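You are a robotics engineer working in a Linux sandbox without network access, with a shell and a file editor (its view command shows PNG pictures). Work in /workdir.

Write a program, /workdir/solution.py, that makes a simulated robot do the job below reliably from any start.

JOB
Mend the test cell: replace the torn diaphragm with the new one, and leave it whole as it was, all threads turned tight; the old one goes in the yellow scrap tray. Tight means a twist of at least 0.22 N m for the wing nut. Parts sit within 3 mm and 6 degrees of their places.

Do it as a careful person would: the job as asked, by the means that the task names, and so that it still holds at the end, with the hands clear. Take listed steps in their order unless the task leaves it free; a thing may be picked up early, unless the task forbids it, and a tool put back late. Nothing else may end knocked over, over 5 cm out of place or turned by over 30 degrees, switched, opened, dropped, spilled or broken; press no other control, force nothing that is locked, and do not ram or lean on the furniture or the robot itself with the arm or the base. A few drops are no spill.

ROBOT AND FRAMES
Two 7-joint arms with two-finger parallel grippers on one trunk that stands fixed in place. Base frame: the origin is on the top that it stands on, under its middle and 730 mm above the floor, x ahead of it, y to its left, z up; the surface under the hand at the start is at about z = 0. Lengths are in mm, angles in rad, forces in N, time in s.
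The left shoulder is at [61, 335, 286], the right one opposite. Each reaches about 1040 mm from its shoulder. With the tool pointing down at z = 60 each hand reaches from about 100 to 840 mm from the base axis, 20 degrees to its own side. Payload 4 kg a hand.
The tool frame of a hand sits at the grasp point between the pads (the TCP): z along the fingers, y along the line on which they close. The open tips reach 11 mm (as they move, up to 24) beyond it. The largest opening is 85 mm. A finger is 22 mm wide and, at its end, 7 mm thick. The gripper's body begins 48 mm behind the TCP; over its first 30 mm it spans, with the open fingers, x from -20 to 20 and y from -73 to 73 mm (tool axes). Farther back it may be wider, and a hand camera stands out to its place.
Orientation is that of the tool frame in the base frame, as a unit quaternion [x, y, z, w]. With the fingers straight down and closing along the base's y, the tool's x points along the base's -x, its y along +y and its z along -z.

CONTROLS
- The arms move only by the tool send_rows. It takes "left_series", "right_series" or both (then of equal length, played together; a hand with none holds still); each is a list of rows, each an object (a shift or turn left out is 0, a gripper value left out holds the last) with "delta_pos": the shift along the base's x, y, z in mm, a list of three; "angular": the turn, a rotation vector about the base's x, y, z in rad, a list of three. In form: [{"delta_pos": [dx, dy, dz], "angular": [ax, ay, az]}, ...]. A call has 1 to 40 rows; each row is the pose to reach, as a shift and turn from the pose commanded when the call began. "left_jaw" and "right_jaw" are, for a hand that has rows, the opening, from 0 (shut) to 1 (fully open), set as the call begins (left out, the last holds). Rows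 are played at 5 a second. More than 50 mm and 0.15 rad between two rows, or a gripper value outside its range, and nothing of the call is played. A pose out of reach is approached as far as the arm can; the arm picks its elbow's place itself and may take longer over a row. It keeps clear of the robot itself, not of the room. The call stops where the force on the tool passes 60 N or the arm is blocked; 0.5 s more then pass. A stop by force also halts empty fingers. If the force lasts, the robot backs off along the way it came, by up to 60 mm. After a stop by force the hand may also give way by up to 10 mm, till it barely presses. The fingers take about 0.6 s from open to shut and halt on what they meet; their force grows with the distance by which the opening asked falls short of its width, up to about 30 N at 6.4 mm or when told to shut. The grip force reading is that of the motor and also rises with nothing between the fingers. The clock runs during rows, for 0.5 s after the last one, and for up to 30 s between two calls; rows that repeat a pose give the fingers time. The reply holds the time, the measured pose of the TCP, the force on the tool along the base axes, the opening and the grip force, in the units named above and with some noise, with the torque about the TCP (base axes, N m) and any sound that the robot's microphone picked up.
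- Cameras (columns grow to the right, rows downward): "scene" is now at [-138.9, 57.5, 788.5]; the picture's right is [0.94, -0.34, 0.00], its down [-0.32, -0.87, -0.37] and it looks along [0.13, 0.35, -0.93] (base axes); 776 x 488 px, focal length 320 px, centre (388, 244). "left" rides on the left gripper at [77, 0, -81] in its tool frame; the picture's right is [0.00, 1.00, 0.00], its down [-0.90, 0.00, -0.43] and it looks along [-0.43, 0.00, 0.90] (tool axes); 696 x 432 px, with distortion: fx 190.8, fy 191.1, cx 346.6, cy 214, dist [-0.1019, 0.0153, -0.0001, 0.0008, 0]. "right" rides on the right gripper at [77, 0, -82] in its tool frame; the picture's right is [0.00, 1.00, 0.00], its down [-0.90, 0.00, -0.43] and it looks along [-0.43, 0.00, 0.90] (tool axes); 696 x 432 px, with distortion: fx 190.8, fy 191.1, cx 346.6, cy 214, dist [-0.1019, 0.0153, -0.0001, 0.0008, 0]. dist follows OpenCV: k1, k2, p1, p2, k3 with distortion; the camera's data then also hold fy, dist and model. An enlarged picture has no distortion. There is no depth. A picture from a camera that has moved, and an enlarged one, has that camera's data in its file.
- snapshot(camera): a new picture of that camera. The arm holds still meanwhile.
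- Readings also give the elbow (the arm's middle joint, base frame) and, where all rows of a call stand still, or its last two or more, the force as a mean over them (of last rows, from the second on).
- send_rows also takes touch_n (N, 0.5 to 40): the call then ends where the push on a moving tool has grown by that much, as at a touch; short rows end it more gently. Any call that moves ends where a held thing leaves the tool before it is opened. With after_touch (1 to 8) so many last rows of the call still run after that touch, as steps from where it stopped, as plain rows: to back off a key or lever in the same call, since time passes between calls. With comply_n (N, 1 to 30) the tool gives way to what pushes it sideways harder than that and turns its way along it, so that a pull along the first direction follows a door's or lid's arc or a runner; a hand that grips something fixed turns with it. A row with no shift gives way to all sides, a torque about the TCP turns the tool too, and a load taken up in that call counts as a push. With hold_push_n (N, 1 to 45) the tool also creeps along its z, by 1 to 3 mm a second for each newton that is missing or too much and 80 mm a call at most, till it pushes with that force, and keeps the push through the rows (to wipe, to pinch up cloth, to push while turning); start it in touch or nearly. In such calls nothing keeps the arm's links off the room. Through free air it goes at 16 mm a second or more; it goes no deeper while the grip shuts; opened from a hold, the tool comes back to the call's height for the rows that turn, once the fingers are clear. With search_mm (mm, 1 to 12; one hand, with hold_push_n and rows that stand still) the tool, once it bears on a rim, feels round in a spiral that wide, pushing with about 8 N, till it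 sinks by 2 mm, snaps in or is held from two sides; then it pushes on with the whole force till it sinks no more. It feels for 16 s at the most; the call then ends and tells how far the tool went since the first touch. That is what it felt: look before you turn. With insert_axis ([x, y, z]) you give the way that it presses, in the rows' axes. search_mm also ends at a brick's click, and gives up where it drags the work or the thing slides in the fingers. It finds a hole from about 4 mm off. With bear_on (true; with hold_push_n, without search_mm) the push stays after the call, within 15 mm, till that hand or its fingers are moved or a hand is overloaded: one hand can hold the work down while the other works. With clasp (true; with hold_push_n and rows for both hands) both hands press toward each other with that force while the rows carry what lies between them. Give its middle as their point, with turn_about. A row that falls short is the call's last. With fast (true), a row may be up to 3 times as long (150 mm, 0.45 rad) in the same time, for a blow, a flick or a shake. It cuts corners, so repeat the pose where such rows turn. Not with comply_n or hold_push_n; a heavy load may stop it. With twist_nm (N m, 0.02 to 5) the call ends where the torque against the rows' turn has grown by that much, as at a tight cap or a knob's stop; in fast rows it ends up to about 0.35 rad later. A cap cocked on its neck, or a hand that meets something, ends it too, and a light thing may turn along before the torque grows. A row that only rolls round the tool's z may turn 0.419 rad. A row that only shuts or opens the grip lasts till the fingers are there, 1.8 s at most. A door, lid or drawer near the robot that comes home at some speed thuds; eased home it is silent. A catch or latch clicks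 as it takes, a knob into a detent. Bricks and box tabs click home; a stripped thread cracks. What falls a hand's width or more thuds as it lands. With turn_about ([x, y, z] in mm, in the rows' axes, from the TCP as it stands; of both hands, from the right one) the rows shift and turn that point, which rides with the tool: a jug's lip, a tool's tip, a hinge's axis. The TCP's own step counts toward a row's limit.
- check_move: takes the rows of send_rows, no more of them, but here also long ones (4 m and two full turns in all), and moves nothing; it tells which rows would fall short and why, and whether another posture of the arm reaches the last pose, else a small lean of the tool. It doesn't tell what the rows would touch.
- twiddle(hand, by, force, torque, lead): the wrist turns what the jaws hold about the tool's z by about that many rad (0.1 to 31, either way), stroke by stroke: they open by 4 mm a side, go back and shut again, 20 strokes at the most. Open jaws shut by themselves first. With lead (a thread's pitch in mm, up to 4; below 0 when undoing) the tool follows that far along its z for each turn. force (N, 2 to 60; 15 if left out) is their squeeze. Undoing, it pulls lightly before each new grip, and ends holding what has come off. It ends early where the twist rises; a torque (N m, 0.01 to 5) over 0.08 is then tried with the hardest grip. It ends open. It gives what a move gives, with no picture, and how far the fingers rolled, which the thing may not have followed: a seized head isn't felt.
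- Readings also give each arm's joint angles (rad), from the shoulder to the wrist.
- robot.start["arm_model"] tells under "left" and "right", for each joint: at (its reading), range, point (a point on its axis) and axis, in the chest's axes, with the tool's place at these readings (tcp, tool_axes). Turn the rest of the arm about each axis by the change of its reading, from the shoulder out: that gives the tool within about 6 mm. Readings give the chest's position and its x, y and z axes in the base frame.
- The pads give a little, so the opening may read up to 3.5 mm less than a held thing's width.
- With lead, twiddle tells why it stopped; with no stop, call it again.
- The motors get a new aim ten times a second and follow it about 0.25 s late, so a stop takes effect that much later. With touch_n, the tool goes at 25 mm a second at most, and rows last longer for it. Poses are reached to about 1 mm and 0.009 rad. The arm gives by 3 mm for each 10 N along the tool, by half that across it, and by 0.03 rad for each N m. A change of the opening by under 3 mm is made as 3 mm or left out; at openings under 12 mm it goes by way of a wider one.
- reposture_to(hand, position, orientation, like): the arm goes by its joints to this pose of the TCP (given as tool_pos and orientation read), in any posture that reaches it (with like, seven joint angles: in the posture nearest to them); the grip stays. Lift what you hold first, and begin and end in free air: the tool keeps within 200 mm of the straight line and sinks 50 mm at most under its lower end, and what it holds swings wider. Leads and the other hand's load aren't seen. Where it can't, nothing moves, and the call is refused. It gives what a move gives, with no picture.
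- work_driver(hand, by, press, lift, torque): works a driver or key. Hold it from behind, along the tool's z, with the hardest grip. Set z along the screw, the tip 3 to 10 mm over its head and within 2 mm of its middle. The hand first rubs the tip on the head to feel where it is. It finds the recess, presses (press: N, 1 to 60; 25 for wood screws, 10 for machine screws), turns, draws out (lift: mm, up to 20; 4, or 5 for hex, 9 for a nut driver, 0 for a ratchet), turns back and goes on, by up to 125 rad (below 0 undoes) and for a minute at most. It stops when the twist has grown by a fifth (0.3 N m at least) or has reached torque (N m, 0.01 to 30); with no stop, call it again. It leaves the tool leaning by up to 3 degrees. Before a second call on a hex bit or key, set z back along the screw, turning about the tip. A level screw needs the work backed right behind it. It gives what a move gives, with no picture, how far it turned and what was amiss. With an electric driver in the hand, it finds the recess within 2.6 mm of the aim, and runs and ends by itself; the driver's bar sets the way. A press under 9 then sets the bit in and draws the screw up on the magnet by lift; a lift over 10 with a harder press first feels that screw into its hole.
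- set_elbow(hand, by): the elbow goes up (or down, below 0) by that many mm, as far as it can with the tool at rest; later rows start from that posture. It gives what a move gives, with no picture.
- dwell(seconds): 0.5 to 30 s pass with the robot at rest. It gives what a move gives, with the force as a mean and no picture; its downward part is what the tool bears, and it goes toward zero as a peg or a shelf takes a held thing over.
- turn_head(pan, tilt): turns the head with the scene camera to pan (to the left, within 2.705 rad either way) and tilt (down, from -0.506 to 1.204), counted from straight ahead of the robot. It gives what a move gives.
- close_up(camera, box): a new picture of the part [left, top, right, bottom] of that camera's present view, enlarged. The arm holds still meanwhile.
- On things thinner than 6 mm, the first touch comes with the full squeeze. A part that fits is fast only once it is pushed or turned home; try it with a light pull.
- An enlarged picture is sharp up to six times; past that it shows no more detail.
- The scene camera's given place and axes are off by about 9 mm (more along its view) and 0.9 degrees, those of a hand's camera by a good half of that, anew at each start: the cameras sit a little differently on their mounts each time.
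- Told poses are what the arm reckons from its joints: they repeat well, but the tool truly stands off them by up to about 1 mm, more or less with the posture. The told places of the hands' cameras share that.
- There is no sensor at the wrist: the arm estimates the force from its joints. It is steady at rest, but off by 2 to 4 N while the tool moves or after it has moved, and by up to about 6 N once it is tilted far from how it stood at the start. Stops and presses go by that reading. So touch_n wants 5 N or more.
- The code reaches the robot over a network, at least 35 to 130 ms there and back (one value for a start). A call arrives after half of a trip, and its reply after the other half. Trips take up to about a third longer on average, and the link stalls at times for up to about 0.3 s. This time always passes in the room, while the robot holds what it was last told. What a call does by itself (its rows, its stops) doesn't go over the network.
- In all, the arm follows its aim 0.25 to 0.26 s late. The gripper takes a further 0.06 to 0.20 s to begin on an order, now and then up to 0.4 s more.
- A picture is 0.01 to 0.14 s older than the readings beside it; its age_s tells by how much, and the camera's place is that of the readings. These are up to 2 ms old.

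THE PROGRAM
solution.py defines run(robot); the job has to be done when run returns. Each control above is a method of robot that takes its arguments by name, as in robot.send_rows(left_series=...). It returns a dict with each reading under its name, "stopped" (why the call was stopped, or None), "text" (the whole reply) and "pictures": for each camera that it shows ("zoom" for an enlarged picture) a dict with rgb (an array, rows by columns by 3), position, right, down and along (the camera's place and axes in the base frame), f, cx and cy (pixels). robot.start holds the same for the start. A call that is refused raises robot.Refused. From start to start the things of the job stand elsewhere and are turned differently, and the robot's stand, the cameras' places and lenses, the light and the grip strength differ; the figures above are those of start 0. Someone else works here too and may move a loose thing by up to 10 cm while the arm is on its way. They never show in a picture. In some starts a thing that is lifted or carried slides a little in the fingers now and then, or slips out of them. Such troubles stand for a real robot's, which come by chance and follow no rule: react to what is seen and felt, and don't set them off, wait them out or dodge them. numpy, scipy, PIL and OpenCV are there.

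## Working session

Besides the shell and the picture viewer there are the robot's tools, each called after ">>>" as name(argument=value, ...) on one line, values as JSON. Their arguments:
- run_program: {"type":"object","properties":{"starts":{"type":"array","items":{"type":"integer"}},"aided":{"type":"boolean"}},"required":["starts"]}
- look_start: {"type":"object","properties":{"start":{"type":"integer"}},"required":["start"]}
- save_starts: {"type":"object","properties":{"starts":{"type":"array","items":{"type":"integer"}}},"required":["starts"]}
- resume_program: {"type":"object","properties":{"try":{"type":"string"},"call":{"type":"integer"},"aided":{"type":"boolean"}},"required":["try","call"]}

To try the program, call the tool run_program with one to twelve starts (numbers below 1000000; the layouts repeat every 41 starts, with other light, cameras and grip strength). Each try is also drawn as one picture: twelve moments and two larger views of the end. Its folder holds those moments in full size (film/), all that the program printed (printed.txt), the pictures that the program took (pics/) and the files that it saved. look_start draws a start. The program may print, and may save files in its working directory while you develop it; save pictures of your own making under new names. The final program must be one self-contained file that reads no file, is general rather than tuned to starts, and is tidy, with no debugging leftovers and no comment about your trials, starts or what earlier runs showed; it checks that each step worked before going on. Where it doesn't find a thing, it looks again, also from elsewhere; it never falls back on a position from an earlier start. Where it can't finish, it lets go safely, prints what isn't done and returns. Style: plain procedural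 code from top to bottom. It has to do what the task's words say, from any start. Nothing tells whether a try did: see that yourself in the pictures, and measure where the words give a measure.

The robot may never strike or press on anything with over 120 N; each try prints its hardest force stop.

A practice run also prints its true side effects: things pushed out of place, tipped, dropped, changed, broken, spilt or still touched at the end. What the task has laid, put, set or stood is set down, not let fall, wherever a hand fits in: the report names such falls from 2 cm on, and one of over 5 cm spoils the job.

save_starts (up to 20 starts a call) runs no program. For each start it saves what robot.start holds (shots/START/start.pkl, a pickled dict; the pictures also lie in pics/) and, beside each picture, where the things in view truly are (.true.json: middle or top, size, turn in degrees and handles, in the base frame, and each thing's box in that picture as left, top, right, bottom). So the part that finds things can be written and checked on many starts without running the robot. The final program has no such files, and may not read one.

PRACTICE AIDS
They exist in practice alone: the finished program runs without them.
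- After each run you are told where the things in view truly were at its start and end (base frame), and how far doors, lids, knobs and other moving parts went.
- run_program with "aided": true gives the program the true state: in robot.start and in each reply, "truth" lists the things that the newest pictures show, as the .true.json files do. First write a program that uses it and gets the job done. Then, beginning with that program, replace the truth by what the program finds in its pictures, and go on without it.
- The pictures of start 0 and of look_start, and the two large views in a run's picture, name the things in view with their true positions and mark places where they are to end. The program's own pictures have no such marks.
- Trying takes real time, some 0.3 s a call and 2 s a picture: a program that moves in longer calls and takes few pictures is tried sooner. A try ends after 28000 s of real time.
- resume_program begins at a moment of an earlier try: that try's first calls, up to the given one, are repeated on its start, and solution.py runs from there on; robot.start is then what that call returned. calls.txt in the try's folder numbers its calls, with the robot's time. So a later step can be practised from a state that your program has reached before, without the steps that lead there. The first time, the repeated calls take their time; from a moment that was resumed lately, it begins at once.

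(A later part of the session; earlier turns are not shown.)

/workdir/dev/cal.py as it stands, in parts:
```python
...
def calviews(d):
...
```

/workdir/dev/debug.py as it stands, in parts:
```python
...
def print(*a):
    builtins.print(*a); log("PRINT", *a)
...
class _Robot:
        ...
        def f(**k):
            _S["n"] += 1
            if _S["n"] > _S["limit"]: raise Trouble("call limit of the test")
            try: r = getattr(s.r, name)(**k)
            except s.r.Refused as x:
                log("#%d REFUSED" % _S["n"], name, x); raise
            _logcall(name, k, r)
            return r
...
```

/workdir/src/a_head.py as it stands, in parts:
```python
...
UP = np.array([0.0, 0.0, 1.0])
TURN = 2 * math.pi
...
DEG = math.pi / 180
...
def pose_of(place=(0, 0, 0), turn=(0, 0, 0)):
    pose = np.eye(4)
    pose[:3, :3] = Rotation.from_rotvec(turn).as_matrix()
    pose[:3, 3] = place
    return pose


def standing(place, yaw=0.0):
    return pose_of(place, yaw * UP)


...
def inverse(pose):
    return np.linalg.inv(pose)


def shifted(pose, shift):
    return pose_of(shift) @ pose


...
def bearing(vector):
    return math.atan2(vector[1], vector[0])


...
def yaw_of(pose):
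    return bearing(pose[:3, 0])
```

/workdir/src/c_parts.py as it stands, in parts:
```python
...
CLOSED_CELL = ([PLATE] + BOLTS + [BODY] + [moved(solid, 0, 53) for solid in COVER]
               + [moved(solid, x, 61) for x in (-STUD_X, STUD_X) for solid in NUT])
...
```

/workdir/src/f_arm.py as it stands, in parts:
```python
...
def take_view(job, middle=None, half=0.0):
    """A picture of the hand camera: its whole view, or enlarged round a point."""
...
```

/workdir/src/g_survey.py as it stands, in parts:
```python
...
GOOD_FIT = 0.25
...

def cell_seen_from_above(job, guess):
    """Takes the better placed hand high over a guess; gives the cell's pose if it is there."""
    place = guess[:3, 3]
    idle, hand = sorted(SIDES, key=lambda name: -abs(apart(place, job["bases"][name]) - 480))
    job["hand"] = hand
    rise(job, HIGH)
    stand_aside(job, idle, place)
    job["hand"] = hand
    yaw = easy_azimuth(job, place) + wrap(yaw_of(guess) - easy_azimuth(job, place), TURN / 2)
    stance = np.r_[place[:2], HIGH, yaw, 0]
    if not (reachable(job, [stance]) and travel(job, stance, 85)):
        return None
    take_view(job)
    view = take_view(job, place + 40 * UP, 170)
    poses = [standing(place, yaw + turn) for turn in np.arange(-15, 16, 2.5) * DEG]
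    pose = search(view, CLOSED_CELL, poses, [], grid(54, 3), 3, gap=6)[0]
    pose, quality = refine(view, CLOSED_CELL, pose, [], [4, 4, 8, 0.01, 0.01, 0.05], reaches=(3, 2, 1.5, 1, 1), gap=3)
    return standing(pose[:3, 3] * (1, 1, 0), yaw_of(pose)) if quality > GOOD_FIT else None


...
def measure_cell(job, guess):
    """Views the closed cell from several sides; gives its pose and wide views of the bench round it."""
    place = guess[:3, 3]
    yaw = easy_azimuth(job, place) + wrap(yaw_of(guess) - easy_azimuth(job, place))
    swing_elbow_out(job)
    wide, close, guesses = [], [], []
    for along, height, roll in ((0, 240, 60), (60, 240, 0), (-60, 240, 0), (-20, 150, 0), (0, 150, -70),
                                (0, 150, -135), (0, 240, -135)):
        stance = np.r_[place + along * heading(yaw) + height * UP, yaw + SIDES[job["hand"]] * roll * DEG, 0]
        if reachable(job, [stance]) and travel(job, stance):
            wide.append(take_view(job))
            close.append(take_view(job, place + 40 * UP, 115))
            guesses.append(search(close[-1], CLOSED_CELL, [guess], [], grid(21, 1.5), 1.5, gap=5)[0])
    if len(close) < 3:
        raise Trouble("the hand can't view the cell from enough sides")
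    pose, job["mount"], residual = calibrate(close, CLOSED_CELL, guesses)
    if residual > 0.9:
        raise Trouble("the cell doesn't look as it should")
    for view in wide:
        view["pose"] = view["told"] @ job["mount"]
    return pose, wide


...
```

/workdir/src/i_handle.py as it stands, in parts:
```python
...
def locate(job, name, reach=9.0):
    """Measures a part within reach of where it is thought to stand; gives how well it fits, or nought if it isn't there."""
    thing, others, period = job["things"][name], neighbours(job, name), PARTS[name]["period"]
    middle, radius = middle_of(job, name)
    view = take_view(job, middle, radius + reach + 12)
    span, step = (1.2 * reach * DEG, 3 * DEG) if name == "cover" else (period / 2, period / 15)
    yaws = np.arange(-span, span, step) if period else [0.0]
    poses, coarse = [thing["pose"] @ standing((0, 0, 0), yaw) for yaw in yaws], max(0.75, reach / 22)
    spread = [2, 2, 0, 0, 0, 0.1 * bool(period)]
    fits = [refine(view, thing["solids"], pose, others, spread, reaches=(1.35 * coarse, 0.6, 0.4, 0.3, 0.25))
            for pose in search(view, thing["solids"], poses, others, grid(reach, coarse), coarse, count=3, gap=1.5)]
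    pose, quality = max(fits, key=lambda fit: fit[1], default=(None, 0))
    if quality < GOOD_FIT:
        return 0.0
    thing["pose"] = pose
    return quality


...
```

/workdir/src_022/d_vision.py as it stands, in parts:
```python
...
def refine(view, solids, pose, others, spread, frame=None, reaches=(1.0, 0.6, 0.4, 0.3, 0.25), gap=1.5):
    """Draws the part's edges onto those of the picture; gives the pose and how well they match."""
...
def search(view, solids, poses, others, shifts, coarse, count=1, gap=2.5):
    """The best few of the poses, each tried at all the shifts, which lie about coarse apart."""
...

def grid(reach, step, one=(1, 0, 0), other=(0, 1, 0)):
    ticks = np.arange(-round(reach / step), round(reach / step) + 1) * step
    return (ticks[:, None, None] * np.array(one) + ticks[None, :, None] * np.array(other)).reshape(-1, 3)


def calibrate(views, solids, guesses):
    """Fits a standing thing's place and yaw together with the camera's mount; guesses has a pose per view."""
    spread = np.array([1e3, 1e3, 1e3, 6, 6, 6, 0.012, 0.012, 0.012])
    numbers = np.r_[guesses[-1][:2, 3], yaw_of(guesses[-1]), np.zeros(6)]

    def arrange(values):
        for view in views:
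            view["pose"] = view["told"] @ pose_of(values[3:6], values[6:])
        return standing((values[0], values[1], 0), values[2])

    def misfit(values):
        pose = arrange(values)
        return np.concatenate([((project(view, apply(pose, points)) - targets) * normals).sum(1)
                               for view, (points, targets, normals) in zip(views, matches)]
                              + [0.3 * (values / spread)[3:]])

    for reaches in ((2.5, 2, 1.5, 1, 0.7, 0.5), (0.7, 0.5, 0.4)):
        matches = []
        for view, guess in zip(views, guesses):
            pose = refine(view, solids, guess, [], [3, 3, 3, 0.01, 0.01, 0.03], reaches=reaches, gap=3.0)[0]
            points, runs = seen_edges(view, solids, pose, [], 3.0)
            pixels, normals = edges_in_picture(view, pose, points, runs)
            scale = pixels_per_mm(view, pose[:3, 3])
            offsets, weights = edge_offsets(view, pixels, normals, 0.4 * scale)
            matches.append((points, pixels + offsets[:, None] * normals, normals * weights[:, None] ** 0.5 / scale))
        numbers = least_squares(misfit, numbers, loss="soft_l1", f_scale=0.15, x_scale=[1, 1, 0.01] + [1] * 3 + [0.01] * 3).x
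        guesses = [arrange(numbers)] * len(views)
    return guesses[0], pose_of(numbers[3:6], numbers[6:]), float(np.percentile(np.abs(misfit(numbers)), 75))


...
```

View /workdir/pics/m.png

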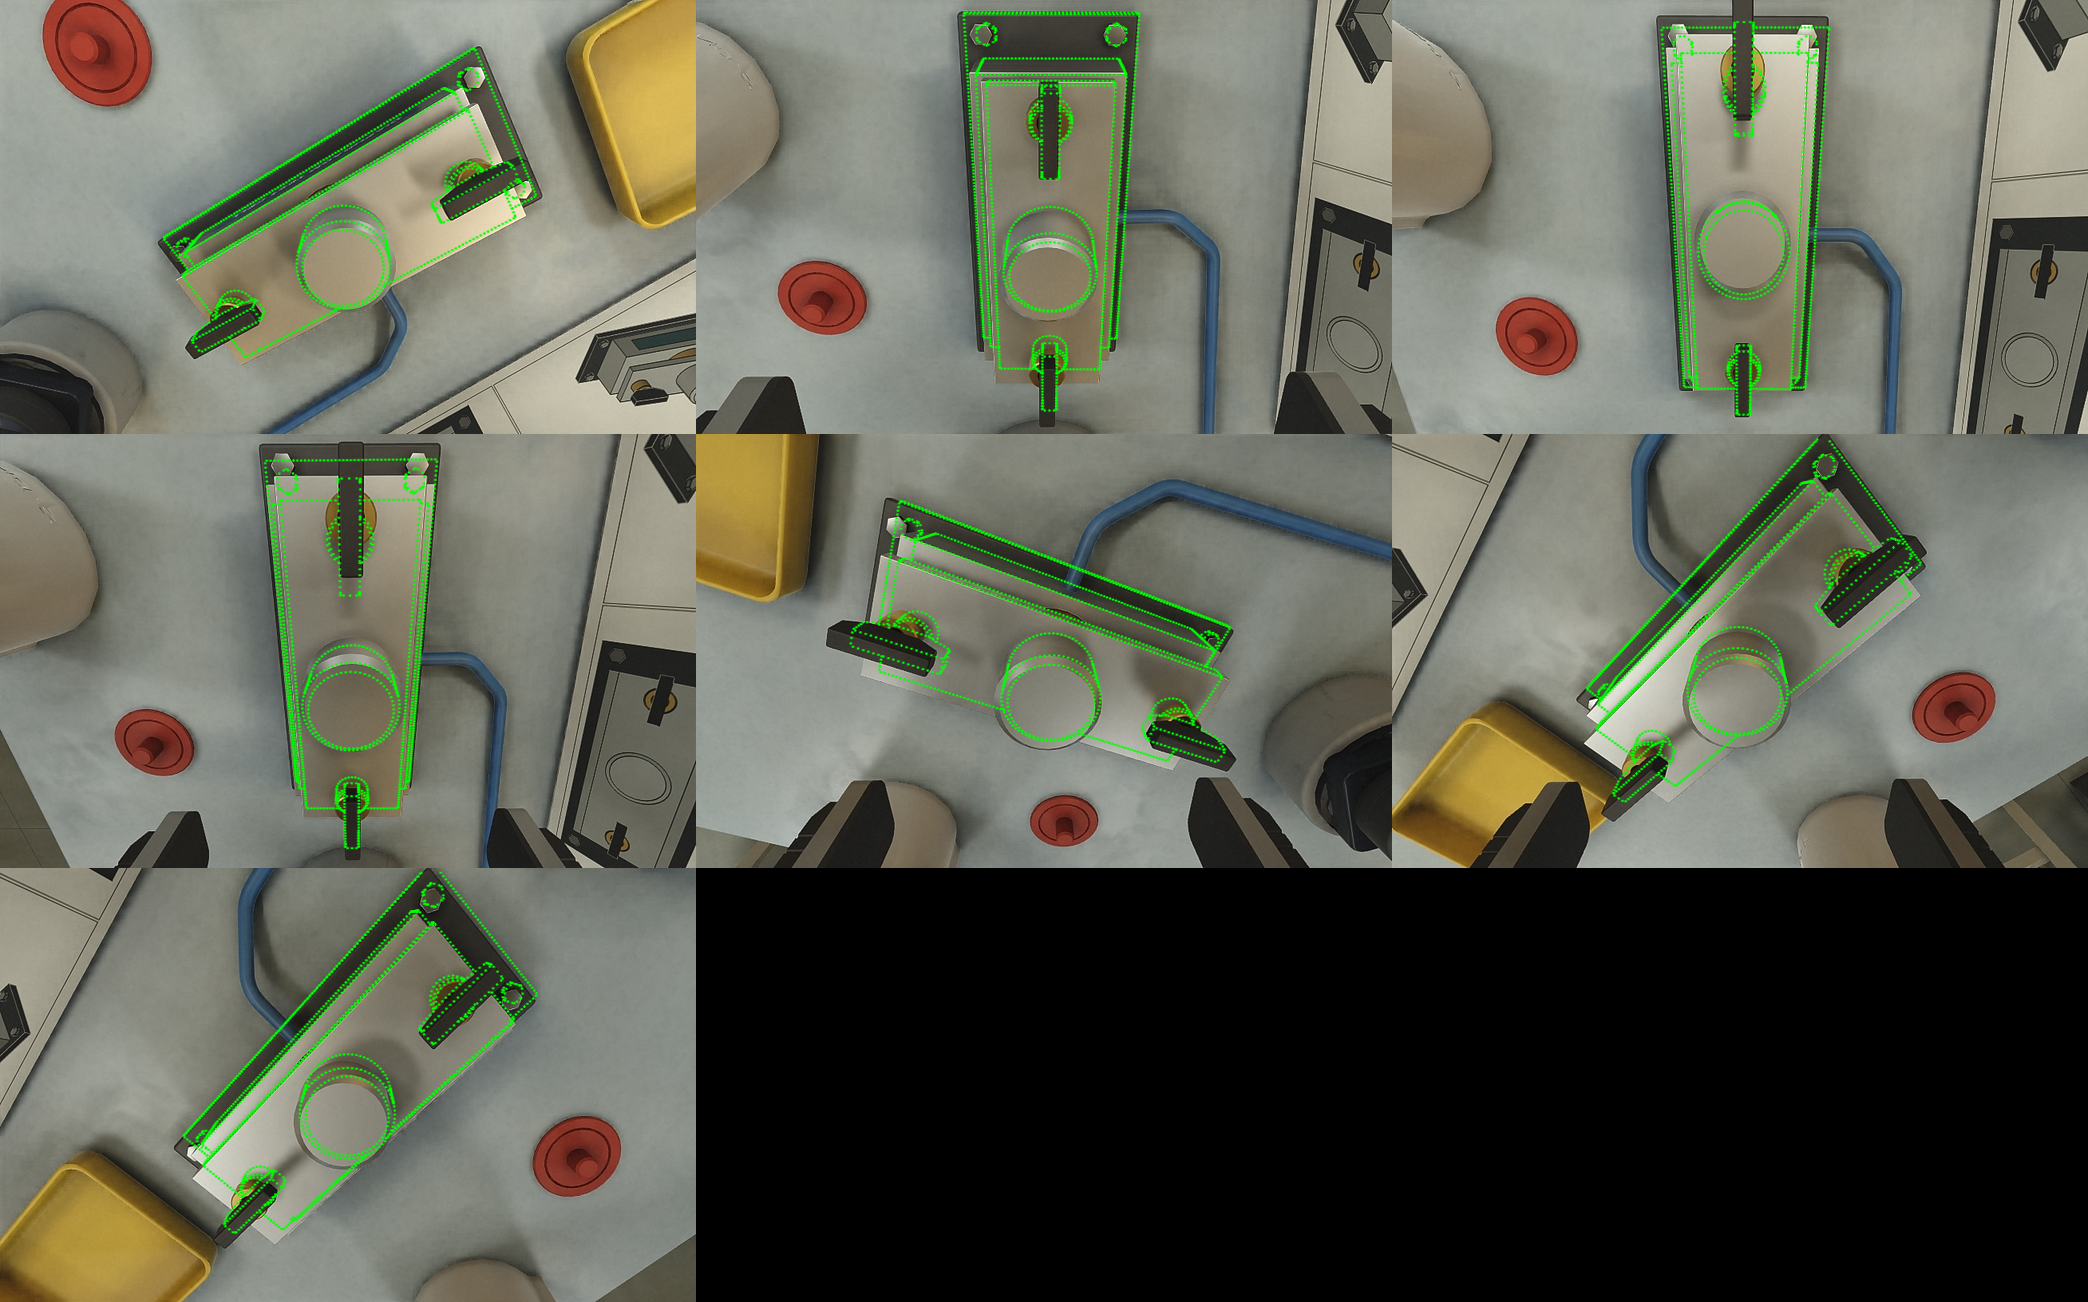

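```bash
cd /workdir && python3 - <<'E'
p='src/d_vision.py'; s=open(p).read()
s=s.replace('''def grid(reach, step''','''def best_fit(view, solids, poses, others, spread, reaches, gap=1.5):
    """The best of some rough poses once each is refined, and how well it matches."""
    fits = [refine(view, solids, pose, others, spread, reaches=reaches, gap=gap) for pose in poses]
    return max(fits, key=lambda fit: fit[1], default=(None, 0.0))


def grid(reach, step''')
s=s.replace('''    """Fits a standing thing's place and yaw together with the camera's mount; guesses has a pose per view."""
    spread = np.array([1e3, 1e3, 1e3, 6, 6, 6, 0.012, 0.012, 0.012])''','''    """Fits a standing thing's place and yaw together with the camera's mount; guesses has a pose per view.

    Gives the thing's pose, the mount, and how well the views then match."""
    spread = np.array([1e3, 1e3, 1e3, 6, 6, 8, 0.012, 0.012, 0.012])''')
s=s.replace('''    for reaches in ((2.5, 2, 1.5, 1, 0.7, 0.5), (0.7, 0.5, 0.4)):''','''    for reaches in ((1, 0.7, 0.5), (2, 1.5, 1, 0.7, 0.5), (0.7, 0.5, 0.4)):''')
s=s.replace('''    return guesses[0], pose_of(numbers[3:6], numbers[6:]), float(np.percentile(np.abs(misfit(numbers)), 75))''','''    quality = np.median([refine(view, solids, guesses[0], [], np.zeros(6), reaches=(0.3,), gap=3.0)[1] for view in views])
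    return guesses[0], pose_of(numbers[3:6], numbers[6:]), quality''')
open(p,'w').write(s)

p='src/g_survey.py'; s=open(p).read()
s=s.replace('''def cell_seen_from_above(job, guess):''','''def fit_cell(view, poses, reach, step):
    """The closed cell's seeming pose near one of some poses, and how well it matches.

    Its height is left free, since the camera's told place may be off along its view."""
    poses = [shifted(pose, height * UP) for pose in poses for height in np.arange(-24, 25, 2.5 * step)]
    rough = search(view, CLOSED_CELL, poses, [], grid(reach, step), step, count=4, gap=6)
    return best_fit(view, CLOSED_CELL, rough, [], [4, 4, 8, 0.01, 0.01, 0.05], (step, 2, 1.5, 1, 0.7, 0.5), gap=3)


def cell_seen_from_above(job, guess):''')
s=s.replace('''    view = take_view(job, place + 40 * UP, 170)
    poses = [standing(place, yaw + turn) for turn in np.arange(-15, 16, 2.5) * DEG]
    pose = search(view, CLOSED_CELL, poses, [], grid(54, 3), 3, gap=6)[0]
    pose, quality = refine(view, CLOSED_CELL, pose, [], [4, 4, 8, 0.01, 0.01, 0.05], reaches=(3, 2, 1.5, 1, 1), gap=3)
''','''    poses = [standing(place, yaw + turn) for turn in np.arange(-15, 16, 3) * DEG]
    pose, quality = fit_cell(take_view(job, place + 40 * UP, 170), poses, 60, 4)
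''')
s=s.replace('''            guesses.append(search(close[-1], CLOSED_CELL, [guess], [], grid(21, 1.5), 1.5, gap=5)[0])''','''            guesses.append(fit_cell(close[-1], [guess], 36, 2)[0])''')
s=s.replace('''    pose, job["mount"], residual = calibrate(close, CLOSED_CELL, guesses)
    if residual > 0.9:''','''    pose, job["mount"], quality = calibrate(close, CLOSED_CELL, guesses)
    if quality < GOOD_FIT:''')
open(p,'w').write(s)

p='src/i_handle.py'; s=open(p).read()
s=s.replace('''    spread = [2, 2, 0, 0, 0, 0.1 * bool(period)]
    fits = [refine(view, thing["solids"], pose, others, spread, reaches=(1.35 * coarse, 0.6, 0.4, 0.3, 0.25))
            for pose in search(view, thing["solids"], poses, others, grid(reach, coarse), coarse, count=3, gap=1.5)]
    pose, quality = max(fits, key=lambda fit: fit[1], default=(None, 0))
''','''    rough = search(view, thing["solids"], poses, others, grid(reach, coarse), coarse, count=3, gap=1.5)
    pose, quality = best_fit(view, thing["solids"], rough, others, [2, 2, 0, 0, 0, 0.1 * bool(period)],
                             (1.35 * coarse, 0.6, 0.4, 0.3, 0.25))
''')
open(p,'w').write(s)
E
cat > dev/cal2.py <<'E'
exec(open('/workdir/dev/cal.py').read().split("if __name__")[0])
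rng=np.random.default_rng(int(os.environ.get('SEED',0))); K=float(os.environ.get('K',0))
for d in sys.argv[1:]:
    try: V=calviews(d)
    except Exception as e: print(d,'skip',e); continue
    old=pickle.load(open(sorted(glob.glob(d+'/s*.pkl'))[0],'rb')); t0=time.time()
    tool=V[0]['fingers'][0][1]; place=tool[:3,3]*(1,1,0); yaw=bearing(tool[:3,1])+TURN/4
    if K:
        want=pose_of(rng.normal(size=3)*(4,4,8)*K,rng.normal(size=3)*.009*K)
        for v in V: v['told']=v['told']@old['mount']@inverse(want); v['pose']=v['told']
    p,q=fit_cell(V[0],[standing(place,yaw+t) for t in np.arange(-15,16,3)*DEG],60,4); t1=time.time()
    g=standing(p[:3,3]*(1,1,0),yaw_of(p)); V=V[1:]
    F=[fit_cell(v,[g],36,2) for v in V]
    pose,m,res=calibrate(V,CLOSED_CELL,[f[0] for f in F])
    print(d[-11:],'q %.2f'%q,np.array([f[1] for f in F]),'final %.2f'%res,pose[:2,3],'d',pose[:2,3]-old['things']['cell']['pose'][:2,3],m[:3,3],'dm',m[:3,3]-(want if K else old['mount'])[:3,3],'%.0f+%.0fs'%(t1-t0,time.time()-t1),flush=True)
E
export OMP_NUM_THREADS=1 OPENBLAS_NUM_THREADS=1; (python3 dev/cal2.py runs/024_start* > /tmp/c1.txt &  K=1.6 python3 dev/cal2.py runs/023_start* > /tmp/c2.txt; wait); cat /tmp/c1.txt /tmp/c2.txt
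```

```text
/024_start0 q 0.59 [0.54 0.58 0.62 0.56 0.56 0.59 0.55] final 0.54 [ 84.81 154.95] d [-0. -0.] [-1.84 -1.12  0.94] dm [ 0.   -0.01 -0.  ] 11+33s
024_start14 q 0.53 [0.5  0.5  0.59 0.54 0.49 0.57 0.53] final 0.51 [226.19 226.43] d [-0.  0.] [-2.38  1.19  3.43] dm [-0. -0. -0.] 8+28s
024_start17 q 0.53 [0.54 0.51 0.59 0.58 0.54 0.56 0.57] final 0.53 [155.64 226.48] d [-0.01 -0.01] [ 5.06  4.85 12.58] dm [-0.01 -0.02 -0.  ] 9+36s
024_start18 q 0.56 [0.53 0.6  0.6  0.57 0.57 0.59 0.58] final 0.57 [226.06 226.61] d [-0. -0.] [8.51 2.52 2.62] dm [ 0. -0. -0.] 8+27s
024_start19 q 0.55 [0.54 0.55 0.62 0.57 0.54 0.57 0.53] final 0.54 [226.16 226.08] d [-0.  0.] [-0.71  4.66  2.4 ] dm [0.   0.01 0.01] 6+25s
024_start20 q 0.63 [0.62 0.63 0.68 0.62 0.62 0.65 0.63] final 0.60 [156.11 155.84] d [1.34 2.3 ] [ 1.26 -5.47 13.48] dm [-3.22  2.62 12.77] 7+30s
024_start21 q 0.60 [0.55 0.55 0.64 0.59 0.54 0.62 0.55] final 0.53 [225.88 227.11] d [ 0. -0.] [-0.41 -0.59  0.86] dm [ 0. -0.  0.] 9+32s
024_start22 q 0.65 [0.61 0.63 0.7  0.66 0.66 0.67 0.62] final 0.61 [226.53 226.82] d [-0.  0.] [0.69 1.57 2.99] dm [-0.  0. -0.] 9+36s
024_start24 q 0.60 [0.58 0.62 0.67 0.63 0.58 0.62 0.54] final 0.58 [225.35 225.82] d [0. 0.] [ 1.99 -2.76 -2.82] dm [0.   0.01 0.  ] 9+33s
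024_start25 q 0.61 [0.57 0.57 0.66 0.6  0.56 0.63 0.61] final 0.50 [226.88 226.55] d [ 0. -0.] [-3.69 -0.05  6.34] dm [-0. -0.  0.] 9+29s
/024_start3 q 0.57 [0.58 0.58 0.62 0.6  0.54 0.59 0.59] final 0.58 [156.28 155.59] d [0. 0.] [-6.58  2.1  -1.07] dm [-0. -0.  0.] 8+27s
024_start36 q 0.62 [0.58 0.6  0.67 0.61 0.59 0.64 0.56] final 0.58 [189.94 262.18] d [ 0. -0.] [-0.71  3.19  4.42] dm [-0.01 -0.    0.  ] 7+28s
/023_start0 q 0.59 [0.54 0.57 0.62 0.57 0.57 0.59 0.54] final 0.56 [ 84.83 154.99] d [0. 0.] [ 0.81 -0.85  8.2 ] dm [ 0. -0.  0.] 10+31s
runs/023_start1 skip [Errno 2] No such file or directory: 'runs/023_start1/pics/010_zoom.json'
023_start10 q 0.58 [0.55 0.57 0.61 0.59 0.55 0.58 0.57] final 0.55 [155.72 226.03] d [-0. -0.] [ 8.35  6.06 -9.01] dm [0. 0. 0.] 8+30s
023_start13 q 0.67 [0.63 0.68 0.72 0.63 0.6  0.67 0.65] final 0.61 [225.07 226.66] d [-0. -0.] [-14.88  -1.4  -15.95] dm [ 0. -0. -0.] 9+38s
023_start14 q 0.53 [0.5  0.48 0.56 0.53 0.48 0.56 0.53] final 0.50 [226.16 226.42] d [0. 0.] [ 2.63  6.67 -1.65] dm [-0. -0. -0.] 7+27s
runs/023_start17 skip 'NoneType' object has no attribute 'group'
/023_start3 q 0.56 [0.56 0.57 0.62 0.58 0.54 0.59 0.61] final 0.57 [156.28 155.41] d [0. 0.] [ 5.78  0.6  -9.52] dm [ 0.  0. -0.] 7+25s
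runs/023_start35 skip [Errno 2] No such file or directory: 'runs/023_start35/pics/031_zoom.json'
023_start36 q 0.61 [0.58 0.61 0.66 0.62 0.6  0.65 0.57] final 0.60 [189.85 262.18] d [ 0. -0.] [-6.46 -1.34 -2.03] dm [-0. -0.  0.] 8+30s
/023_start5 q 0.47 [0.46 0.49 0.55 0.51 0.5  0.5  0.47] final 0.49 [227.19 226.67] d [-0.01 -0.03] [-4.2  -0.83  9.94] dm [-0.01  0.   -0.09] 9+32s
/023_start6 q 0.59 [0.56 0.58 0.63 0.58 0.5  0.57 0.6 ] final 0.57 [155.8  155.99] d [-0. -0.] [8.61 5.   3.39] dm [-0. -0.  0.] 9+35s
/023_start7 q 0.62 [0.57 0.6  0.62 0.62 0.56 0.56 0.55] final 0.47 [ 338.66 -481.73] d [-0. -0.] [11.53  8.42  4.58] dm [-0.  0.  0.] 9+35s
```

```bash
cd /workdir && for f in $(grep -l "left the tool\|slipped" runs/*/log.txt); do echo == $f; grep -n -B3 -A14 "left the tool" $f | grep "send\|TRUTH\|PRINT\|note_grip" | sed -E 's/ +/ /g' | cut -c1-190 | head -9; done; grep -l "left the tool" runs/*/calls.txt runs/*/printed.txt 2>/dev/null
```

```text
== runs/014_start11/log.txt
== runs/016_start3/log.txt
128- #129 send6 t220 [218.8 304.8 41. ] az15.1 F [3.2, -0.7, 1.1] Tz 0.12 o 8.1 e484 j3 -0.11 j7 -1.12 {'touch_n': 10} stopped in row 6 (right hand): the force on the tool changed by as much
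130- #130 send3 t222 [218.5 304.5 142.2] az15.1 F [0.7, 0.8, 0.9] Tz 0.05 o 0.0 e523 j3 -0.11 j7 -1.10 heard: thud
131: #132 send4 t222 [218.5 304.5 142.3] az15.6 F [1.0, 0.8, 1.2] Tz 0.13 o 0.0 e523 j3 -0.11 j7 -1.10 stopped in row 1 (right hand): the held thing left the tool; the commanded pose is now 
132- #133 send4 t223 [219.3 317.8 142.4] az45.1 F [1.6, 1.4, 0.3] Tz 0.12 o 0.0 e502 j3 -0.21 j7 -0.61 
133- PRINT The first wing nut has slipped out of the fingers.
138- #136 send1 t226 [219.2 318.6 141.7] az45.5 F [1.4, 0.6, 0.7] Tz -0.14 o 35.9 e506 j3 -0.21 j7 -0.61 
140- PRINT Stopped: the first wing nut was not found within reach. Not done: open the cell; put the torn diaphragm in the tray; fit the new diaphragm; put the cell together; tighten the wing
142- #145 send3 t228 [219.2 318.6 141.5] az45.5 F [1.4, 0.6, 0.7] Tz -0.13 o 55.9 e506 j3 -0.21 j7 -0.61 
143- #146 send2 t229 [219.3 318.5 220.4] az45.5 F [1.1, 2.4, -0.2] Tz 0.14 o 55.9 e511 j3 -0.20 j7 -0.59 
== runs/016_start4/log.txt
== runs/019_start15/log.txt
571- #445 send4 t602 [184.4 163.9 103.9] az146.3 F [4.2, -27.8, 4.3] Tz 0.34 o 0.0 e482 j3 -1.27 j7 0.45 
572: #446 send8 t603 [184.4 163.6 103.9] az146.1 F [0.3, -2.8, 1.2] Tz 0.24 o 0.0 e483 j3 -1.26 j7 0.45 {'twist_nm': 0.5} stopped in row 1 (right hand): the held thing left the tool; the com
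573- PRINT Stopped: the jaws missed the wings of the first wing nut. Not done: tighten the wing nuts.
575- #447 send3 t604 [185.9 162.7 103.5] az146.0 F [0.5, -3.9, 1.5] Tz 0.16 o 19.4 e483 j3 -1.26 j7 0.45 
576- #448 send3 t606 [183.4 164.4 221. ] az146.0 F [-1.8, 0.4, -0.1] Tz -0.03 o 20.2 e538 j3 -1.38 j7 0.53 
== runs/019_start35/log.txt
1516- #1371 send4 t766 [151.2 220.1 112.5] az80.3 F [3.2, -2.0, 6.2] Tz 0.1 o 4.8 e507 j3 -1.10 j7 -0.66 
1517: #1372 send8 t766 [143.9 214. 106.5] az77.4 F [-1.5, 1.6, 0.6] Tz -0.01 o 0.0 e511 j3 -1.05 j7 -0.69 {'twist_nm': 0.5} stopped in row 1 (right hand): the held thing left the tool; the c
1518- PRINT Stopped: the jaws missed the wings of the first wing nut. Not done: tighten the wing nuts.
1520- #1373 send3 t768 [143.6 213.9 106.4] az77.5 F [-1.2, 1.5, 0.2] Tz -0.02 o 19.9 e511 j3 -1.05 j7 -0.69 
1521- #1374 send3 t769 [144.3 213.8 220.7] az77.5 F [0.0, 1.5, 1.6] Tz 0.09 o 19.9 e555 j3 -1.13 j7 -0.59 
== runs/019_start36/log.txt
== runs/019_start4/log.txt
576- #449 send9 t605 [107. 106.8 105.5] az64.3 F [1.3, -1.7, 2.4] Tz 0.01 o 8.1 e635 j3 -0.38 j7 -0.61 {'touch_n': 6} stopped in row 7 (right hand): the force on the tool changed by as much 
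579: #450 send4 t607 [ 99.3 121.3 110.3] az154.9 F [-0.9, 2.2, -0.3] Tz -0.16 o 0.0 e563 j3 -1.11 j7 0.43 stopped in row 4 (right hand): the held thing left the tool; the commanded pose is n
580- #451 send8 t610 [100.1 122.8 109.5] az-25.4 F [1.2, 3.0, 1.5] Tz -0.17 o 0.0 e601 j3 0.84 j7 -1.38 {'twist_nm': 0.5} 
581- PRINT Stopped: the jaws missed the wings of the first wing nut. Not done: tighten the wing nuts.
583- #452 send3 t612 [ 98.7 124.2 108.9] az-25.7 F [0.2, 6.2, 2.4] Tz -0.09 o 20.5 e600 j3 0.83 j7 -1.38 
584- #453 send3 t613 [ 99.8 120.3 218.9] az-25.2 F [-0.1, 1.5, 0.5] Tz -0.14 o 20.1 e642 j3 0.95 j7 -1.50 
== runs/024_start18/log.txt
552- #448 send2 t686 [183.5 284.2 116.9] az-15.1 F [-0.3, -1.4, 1.4] Tz 0.24 o 22.3 e535 j3 -0.27 j7 -1.77 
555: #450 send9 t686 [184.3 284.4 117.5] az-14.7 F [0.4, -2.1, 0.7] Tz -0.02 o 0.0 e535 j3 -0.27 j7 -1.76 stopped in row 1 (right hand): the held thing left the tool; the commanded pose is n
556- PRINT The spring has slipped out of the fingers.
560- #453 send1 t688 [184.5 284.4 117.3] az-15.2 F [0.3, -2.1, -0.1] Tz 0.01 o 50.4 e535 j3 -0.27 j7 -1.76 
561- #454 TRUTH spring [97.0, 211.0, 15.0] yaw 120.0 tilt 0
563- #456 send1 t690 [183.6 284.1 150.2] az-15.2 F [1.0, -0.5, -0.2] Tz -0.07 o 50.4 e546 j3 -0.27 j7 -1.76 
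564- #457 send16 t694 [196.7 236.1 240.9] az103.6 F [-1.2, -1.0, 0.5] Tz 0.27 o 85.2 e579 j3 -0.75 j7 0.17 
== runs/024_start3/log.txt
119- #127 TRUTH square bung [-315.0, -67.0, 9.0] yaw -136.0 tilt 0
121- #128 send2 t223 [-34.5 213. 57.2] az90.0 F [1.7, 1.4, 1.9] Tz 0.12 o 7.3 e538 j3 -0.65 j7 -0.62 
122: #129 send2 t224 [-34.4 211.7 53.3] az90.0 F [2.0, 2.3, 1.1] Tz 0.05 o 0.0 e536 j3 -0.64 j7 -0.63 {'touch_n': 12} stopped in row 2 (right hand): the held thing left the tool; the command
123- PRINT The first wing nut has slipped out of the fingers.
124- #130 send2 t225 [-34.3 212.8 51.7] az90.0 F [2.3, 1.7, 2.9] Tz 0.0 o 0.0 e535 j3 -0.64 j7 -0.63 {'touch_n': 12} 
125- #131 send2 t226 [-34.1 212.8 51.8] az89.5 F [2.4, 0.9, 1.9] Tz 0.05 o 0.0 e534 j3 -0.64 j7 -0.63 {'touch_n': 12} stopped in row 2 (right hand): the force on the tool changed by as much 
126- #132 send5 t228 [-34.3 213.2 51.8] az89.5 F [2.0, 1.0, 1.3] Tz -0.09 o 0.0 e534 j3 -0.63 j7 -0.63 {'touch_n': 12} stopped in row 5 (right hand): the force on the tool changed by as much
128- #133 send3 t229 [-34.4 212.9 141.7] az89.5 F [0.0, -0.1, 0.3] Tz 0.11 o 0.0 e575 j3 -0.69 j7 -0.56 
134- #138 send1 t231 [-34.6 212.7 141.6] az90.0 F [0.5, -0.2, 1.1] Tz 0.14 o 35.9 e573 j3 -0.69 j7 -0.56 
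== runs/024_start36/log.txt
578- #472 send5 t672 [-104.4 201.7 34.6] az75.0 F [1.2, -0.2, 1.3] Tz 0.0 o 49.9 e514 j3 -0.70 j7 -1.07 {'touch_n': 12} 
579- #473 send3 t674 [-104.2 202.3 35.2] az75.0 F [1.3, -0.6, 1.1] Tz -0.09 o 32.0 e515 j3 -0.70 j7 -1.07 
580- < note_grip ['spring'] #474 False in hand [-0.01 0. 35.2 ] n651 checks 0 cpu 0.1
581: #475 send2 t675 [-104.7 201.8 118.3] az75.0 F [1.3, 0.1, 0.3] Tz -0.11 o 20.8 e552 j3 -0.78 j7 -1.02 stopped in row 2 (right hand): the held thing left the tool; the commanded pose is n
584- #477 send12 t678 [189.1 262.1 118.1] az45.0 F [0.2, 0.4, 0.1] Tz 0.06 o 0.0 e529 j3 -0.66 j7 -0.91 
585- PRINT The spring has slipped out of the fingers.
589- #480 send1 t680 [190.5 262.2 117.4] az45.0 F [0.5, 0.9, -0.1] Tz 0.1 o 50.6 e529 j3 -0.66 j7 -0.91 
591- #483 send1 t682 [190.5 262.8 150.7] az45.0 F [1.3, 0.7, -0.2] Tz 0.02 o 50.6 e541 j3 -0.67 j7 -0.89 
592- #484 send4 t684 [153.8 227.7 239.7] az42.7 F [2.2, 0.2, -0.1] Tz 0.02 o 85.1 e593 j3 -0.71 j7 -0.97 
```

```bash
cd /workdir && grep -n "< carry\|< unscrew\|< start_thread\|< run_down\|< reach_nut" runs/024_start14/log.txt | sed -E 's/ +/ /g' | cut -c1-120; python3 dev/mp.py 024 17 36 18 25 3 20
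```

```text
44: < reach_nut ['first wing nut'] #61 False checks 0 cpu 0.8
108: < unscrew ['first wing nut'] #119 False checks 0 cpu 1.3
127: < carry ['first wing nut', 'parking'] #129 False checks 1 cpu 1.3
143: < reach_nut ['second wing nut'] #140 False checks 0 cpu 0.6
214: < unscrew ['second wing nut'] #204 False checks 0 cpu 1.0
234: < carry ['second wing nut', 'parking'] #216 False checks 1 cpu 1.2
269: < carry ['cover', 'parking'] #240 False checks 3 cpu 4.9
298: < carry ['spring cap', 'parking'] #260 False checks 3 cpu 1.5
327: < carry ['spring', 'parking'] #280 False checks 3 cpu 4.0
357: < carry ['piston', 'parking'] #301 False checks 3 cpu 2.2
387: < carry ['clamp ring', 'parking'] #322 False checks 3 cpu 2.4
424: < carry ['torn diaphragm', 'in_tray'] #347 False checks 4 cpu 1.7
462: < carry ['new diaphragm', 'seat'] #374 False checks 3 cpu 1.2
490: < carry ['clamp ring', 'seat'] #394 False checks 3 cpu 1.7
519: < carry ['piston', 'seat'] #415 False checks 3 cpu 1.2
547: < carry ['spring', 'seat'] #435 False checks 3 cpu 3.4
576: < carry ['spring cap', 'seat'] #456 False checks 3 cpu 0.8
605: < carry ['cover', 'seat'] #477 False checks 3 cpu 3.1
917: < start_thread ['second wing nut'] #762 False checks 11 cpu 8.3
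966: < run_down ['second wing nut'] #809 False z 61.00 checks 0 cpu 0.2
999: < start_thread ['first wing nut'] #833 False checks 3 cpu 1.0
1058: < run_down ['first wing nut'] #888 False z 60.41 checks 0 cpu 0.3
1067: < reach_nut ['second wing nut'] #895 False checks 0 cpu 0.6
1082: < run_down ['second wing nut'] #906 False z 60.88 checks 0 cpu 0.0
1092: < reach_nut ['first wing nut'] #914 False checks 0 cpu 0.5
1102: < run_down ['first wing nut'] #920 False z 60.40 checks 0 cpu 0.0
[-265.23 -266.45    0.  ] [-265.23  573.55    0.  ] [ 574.77 -266.45    0.  ]
```

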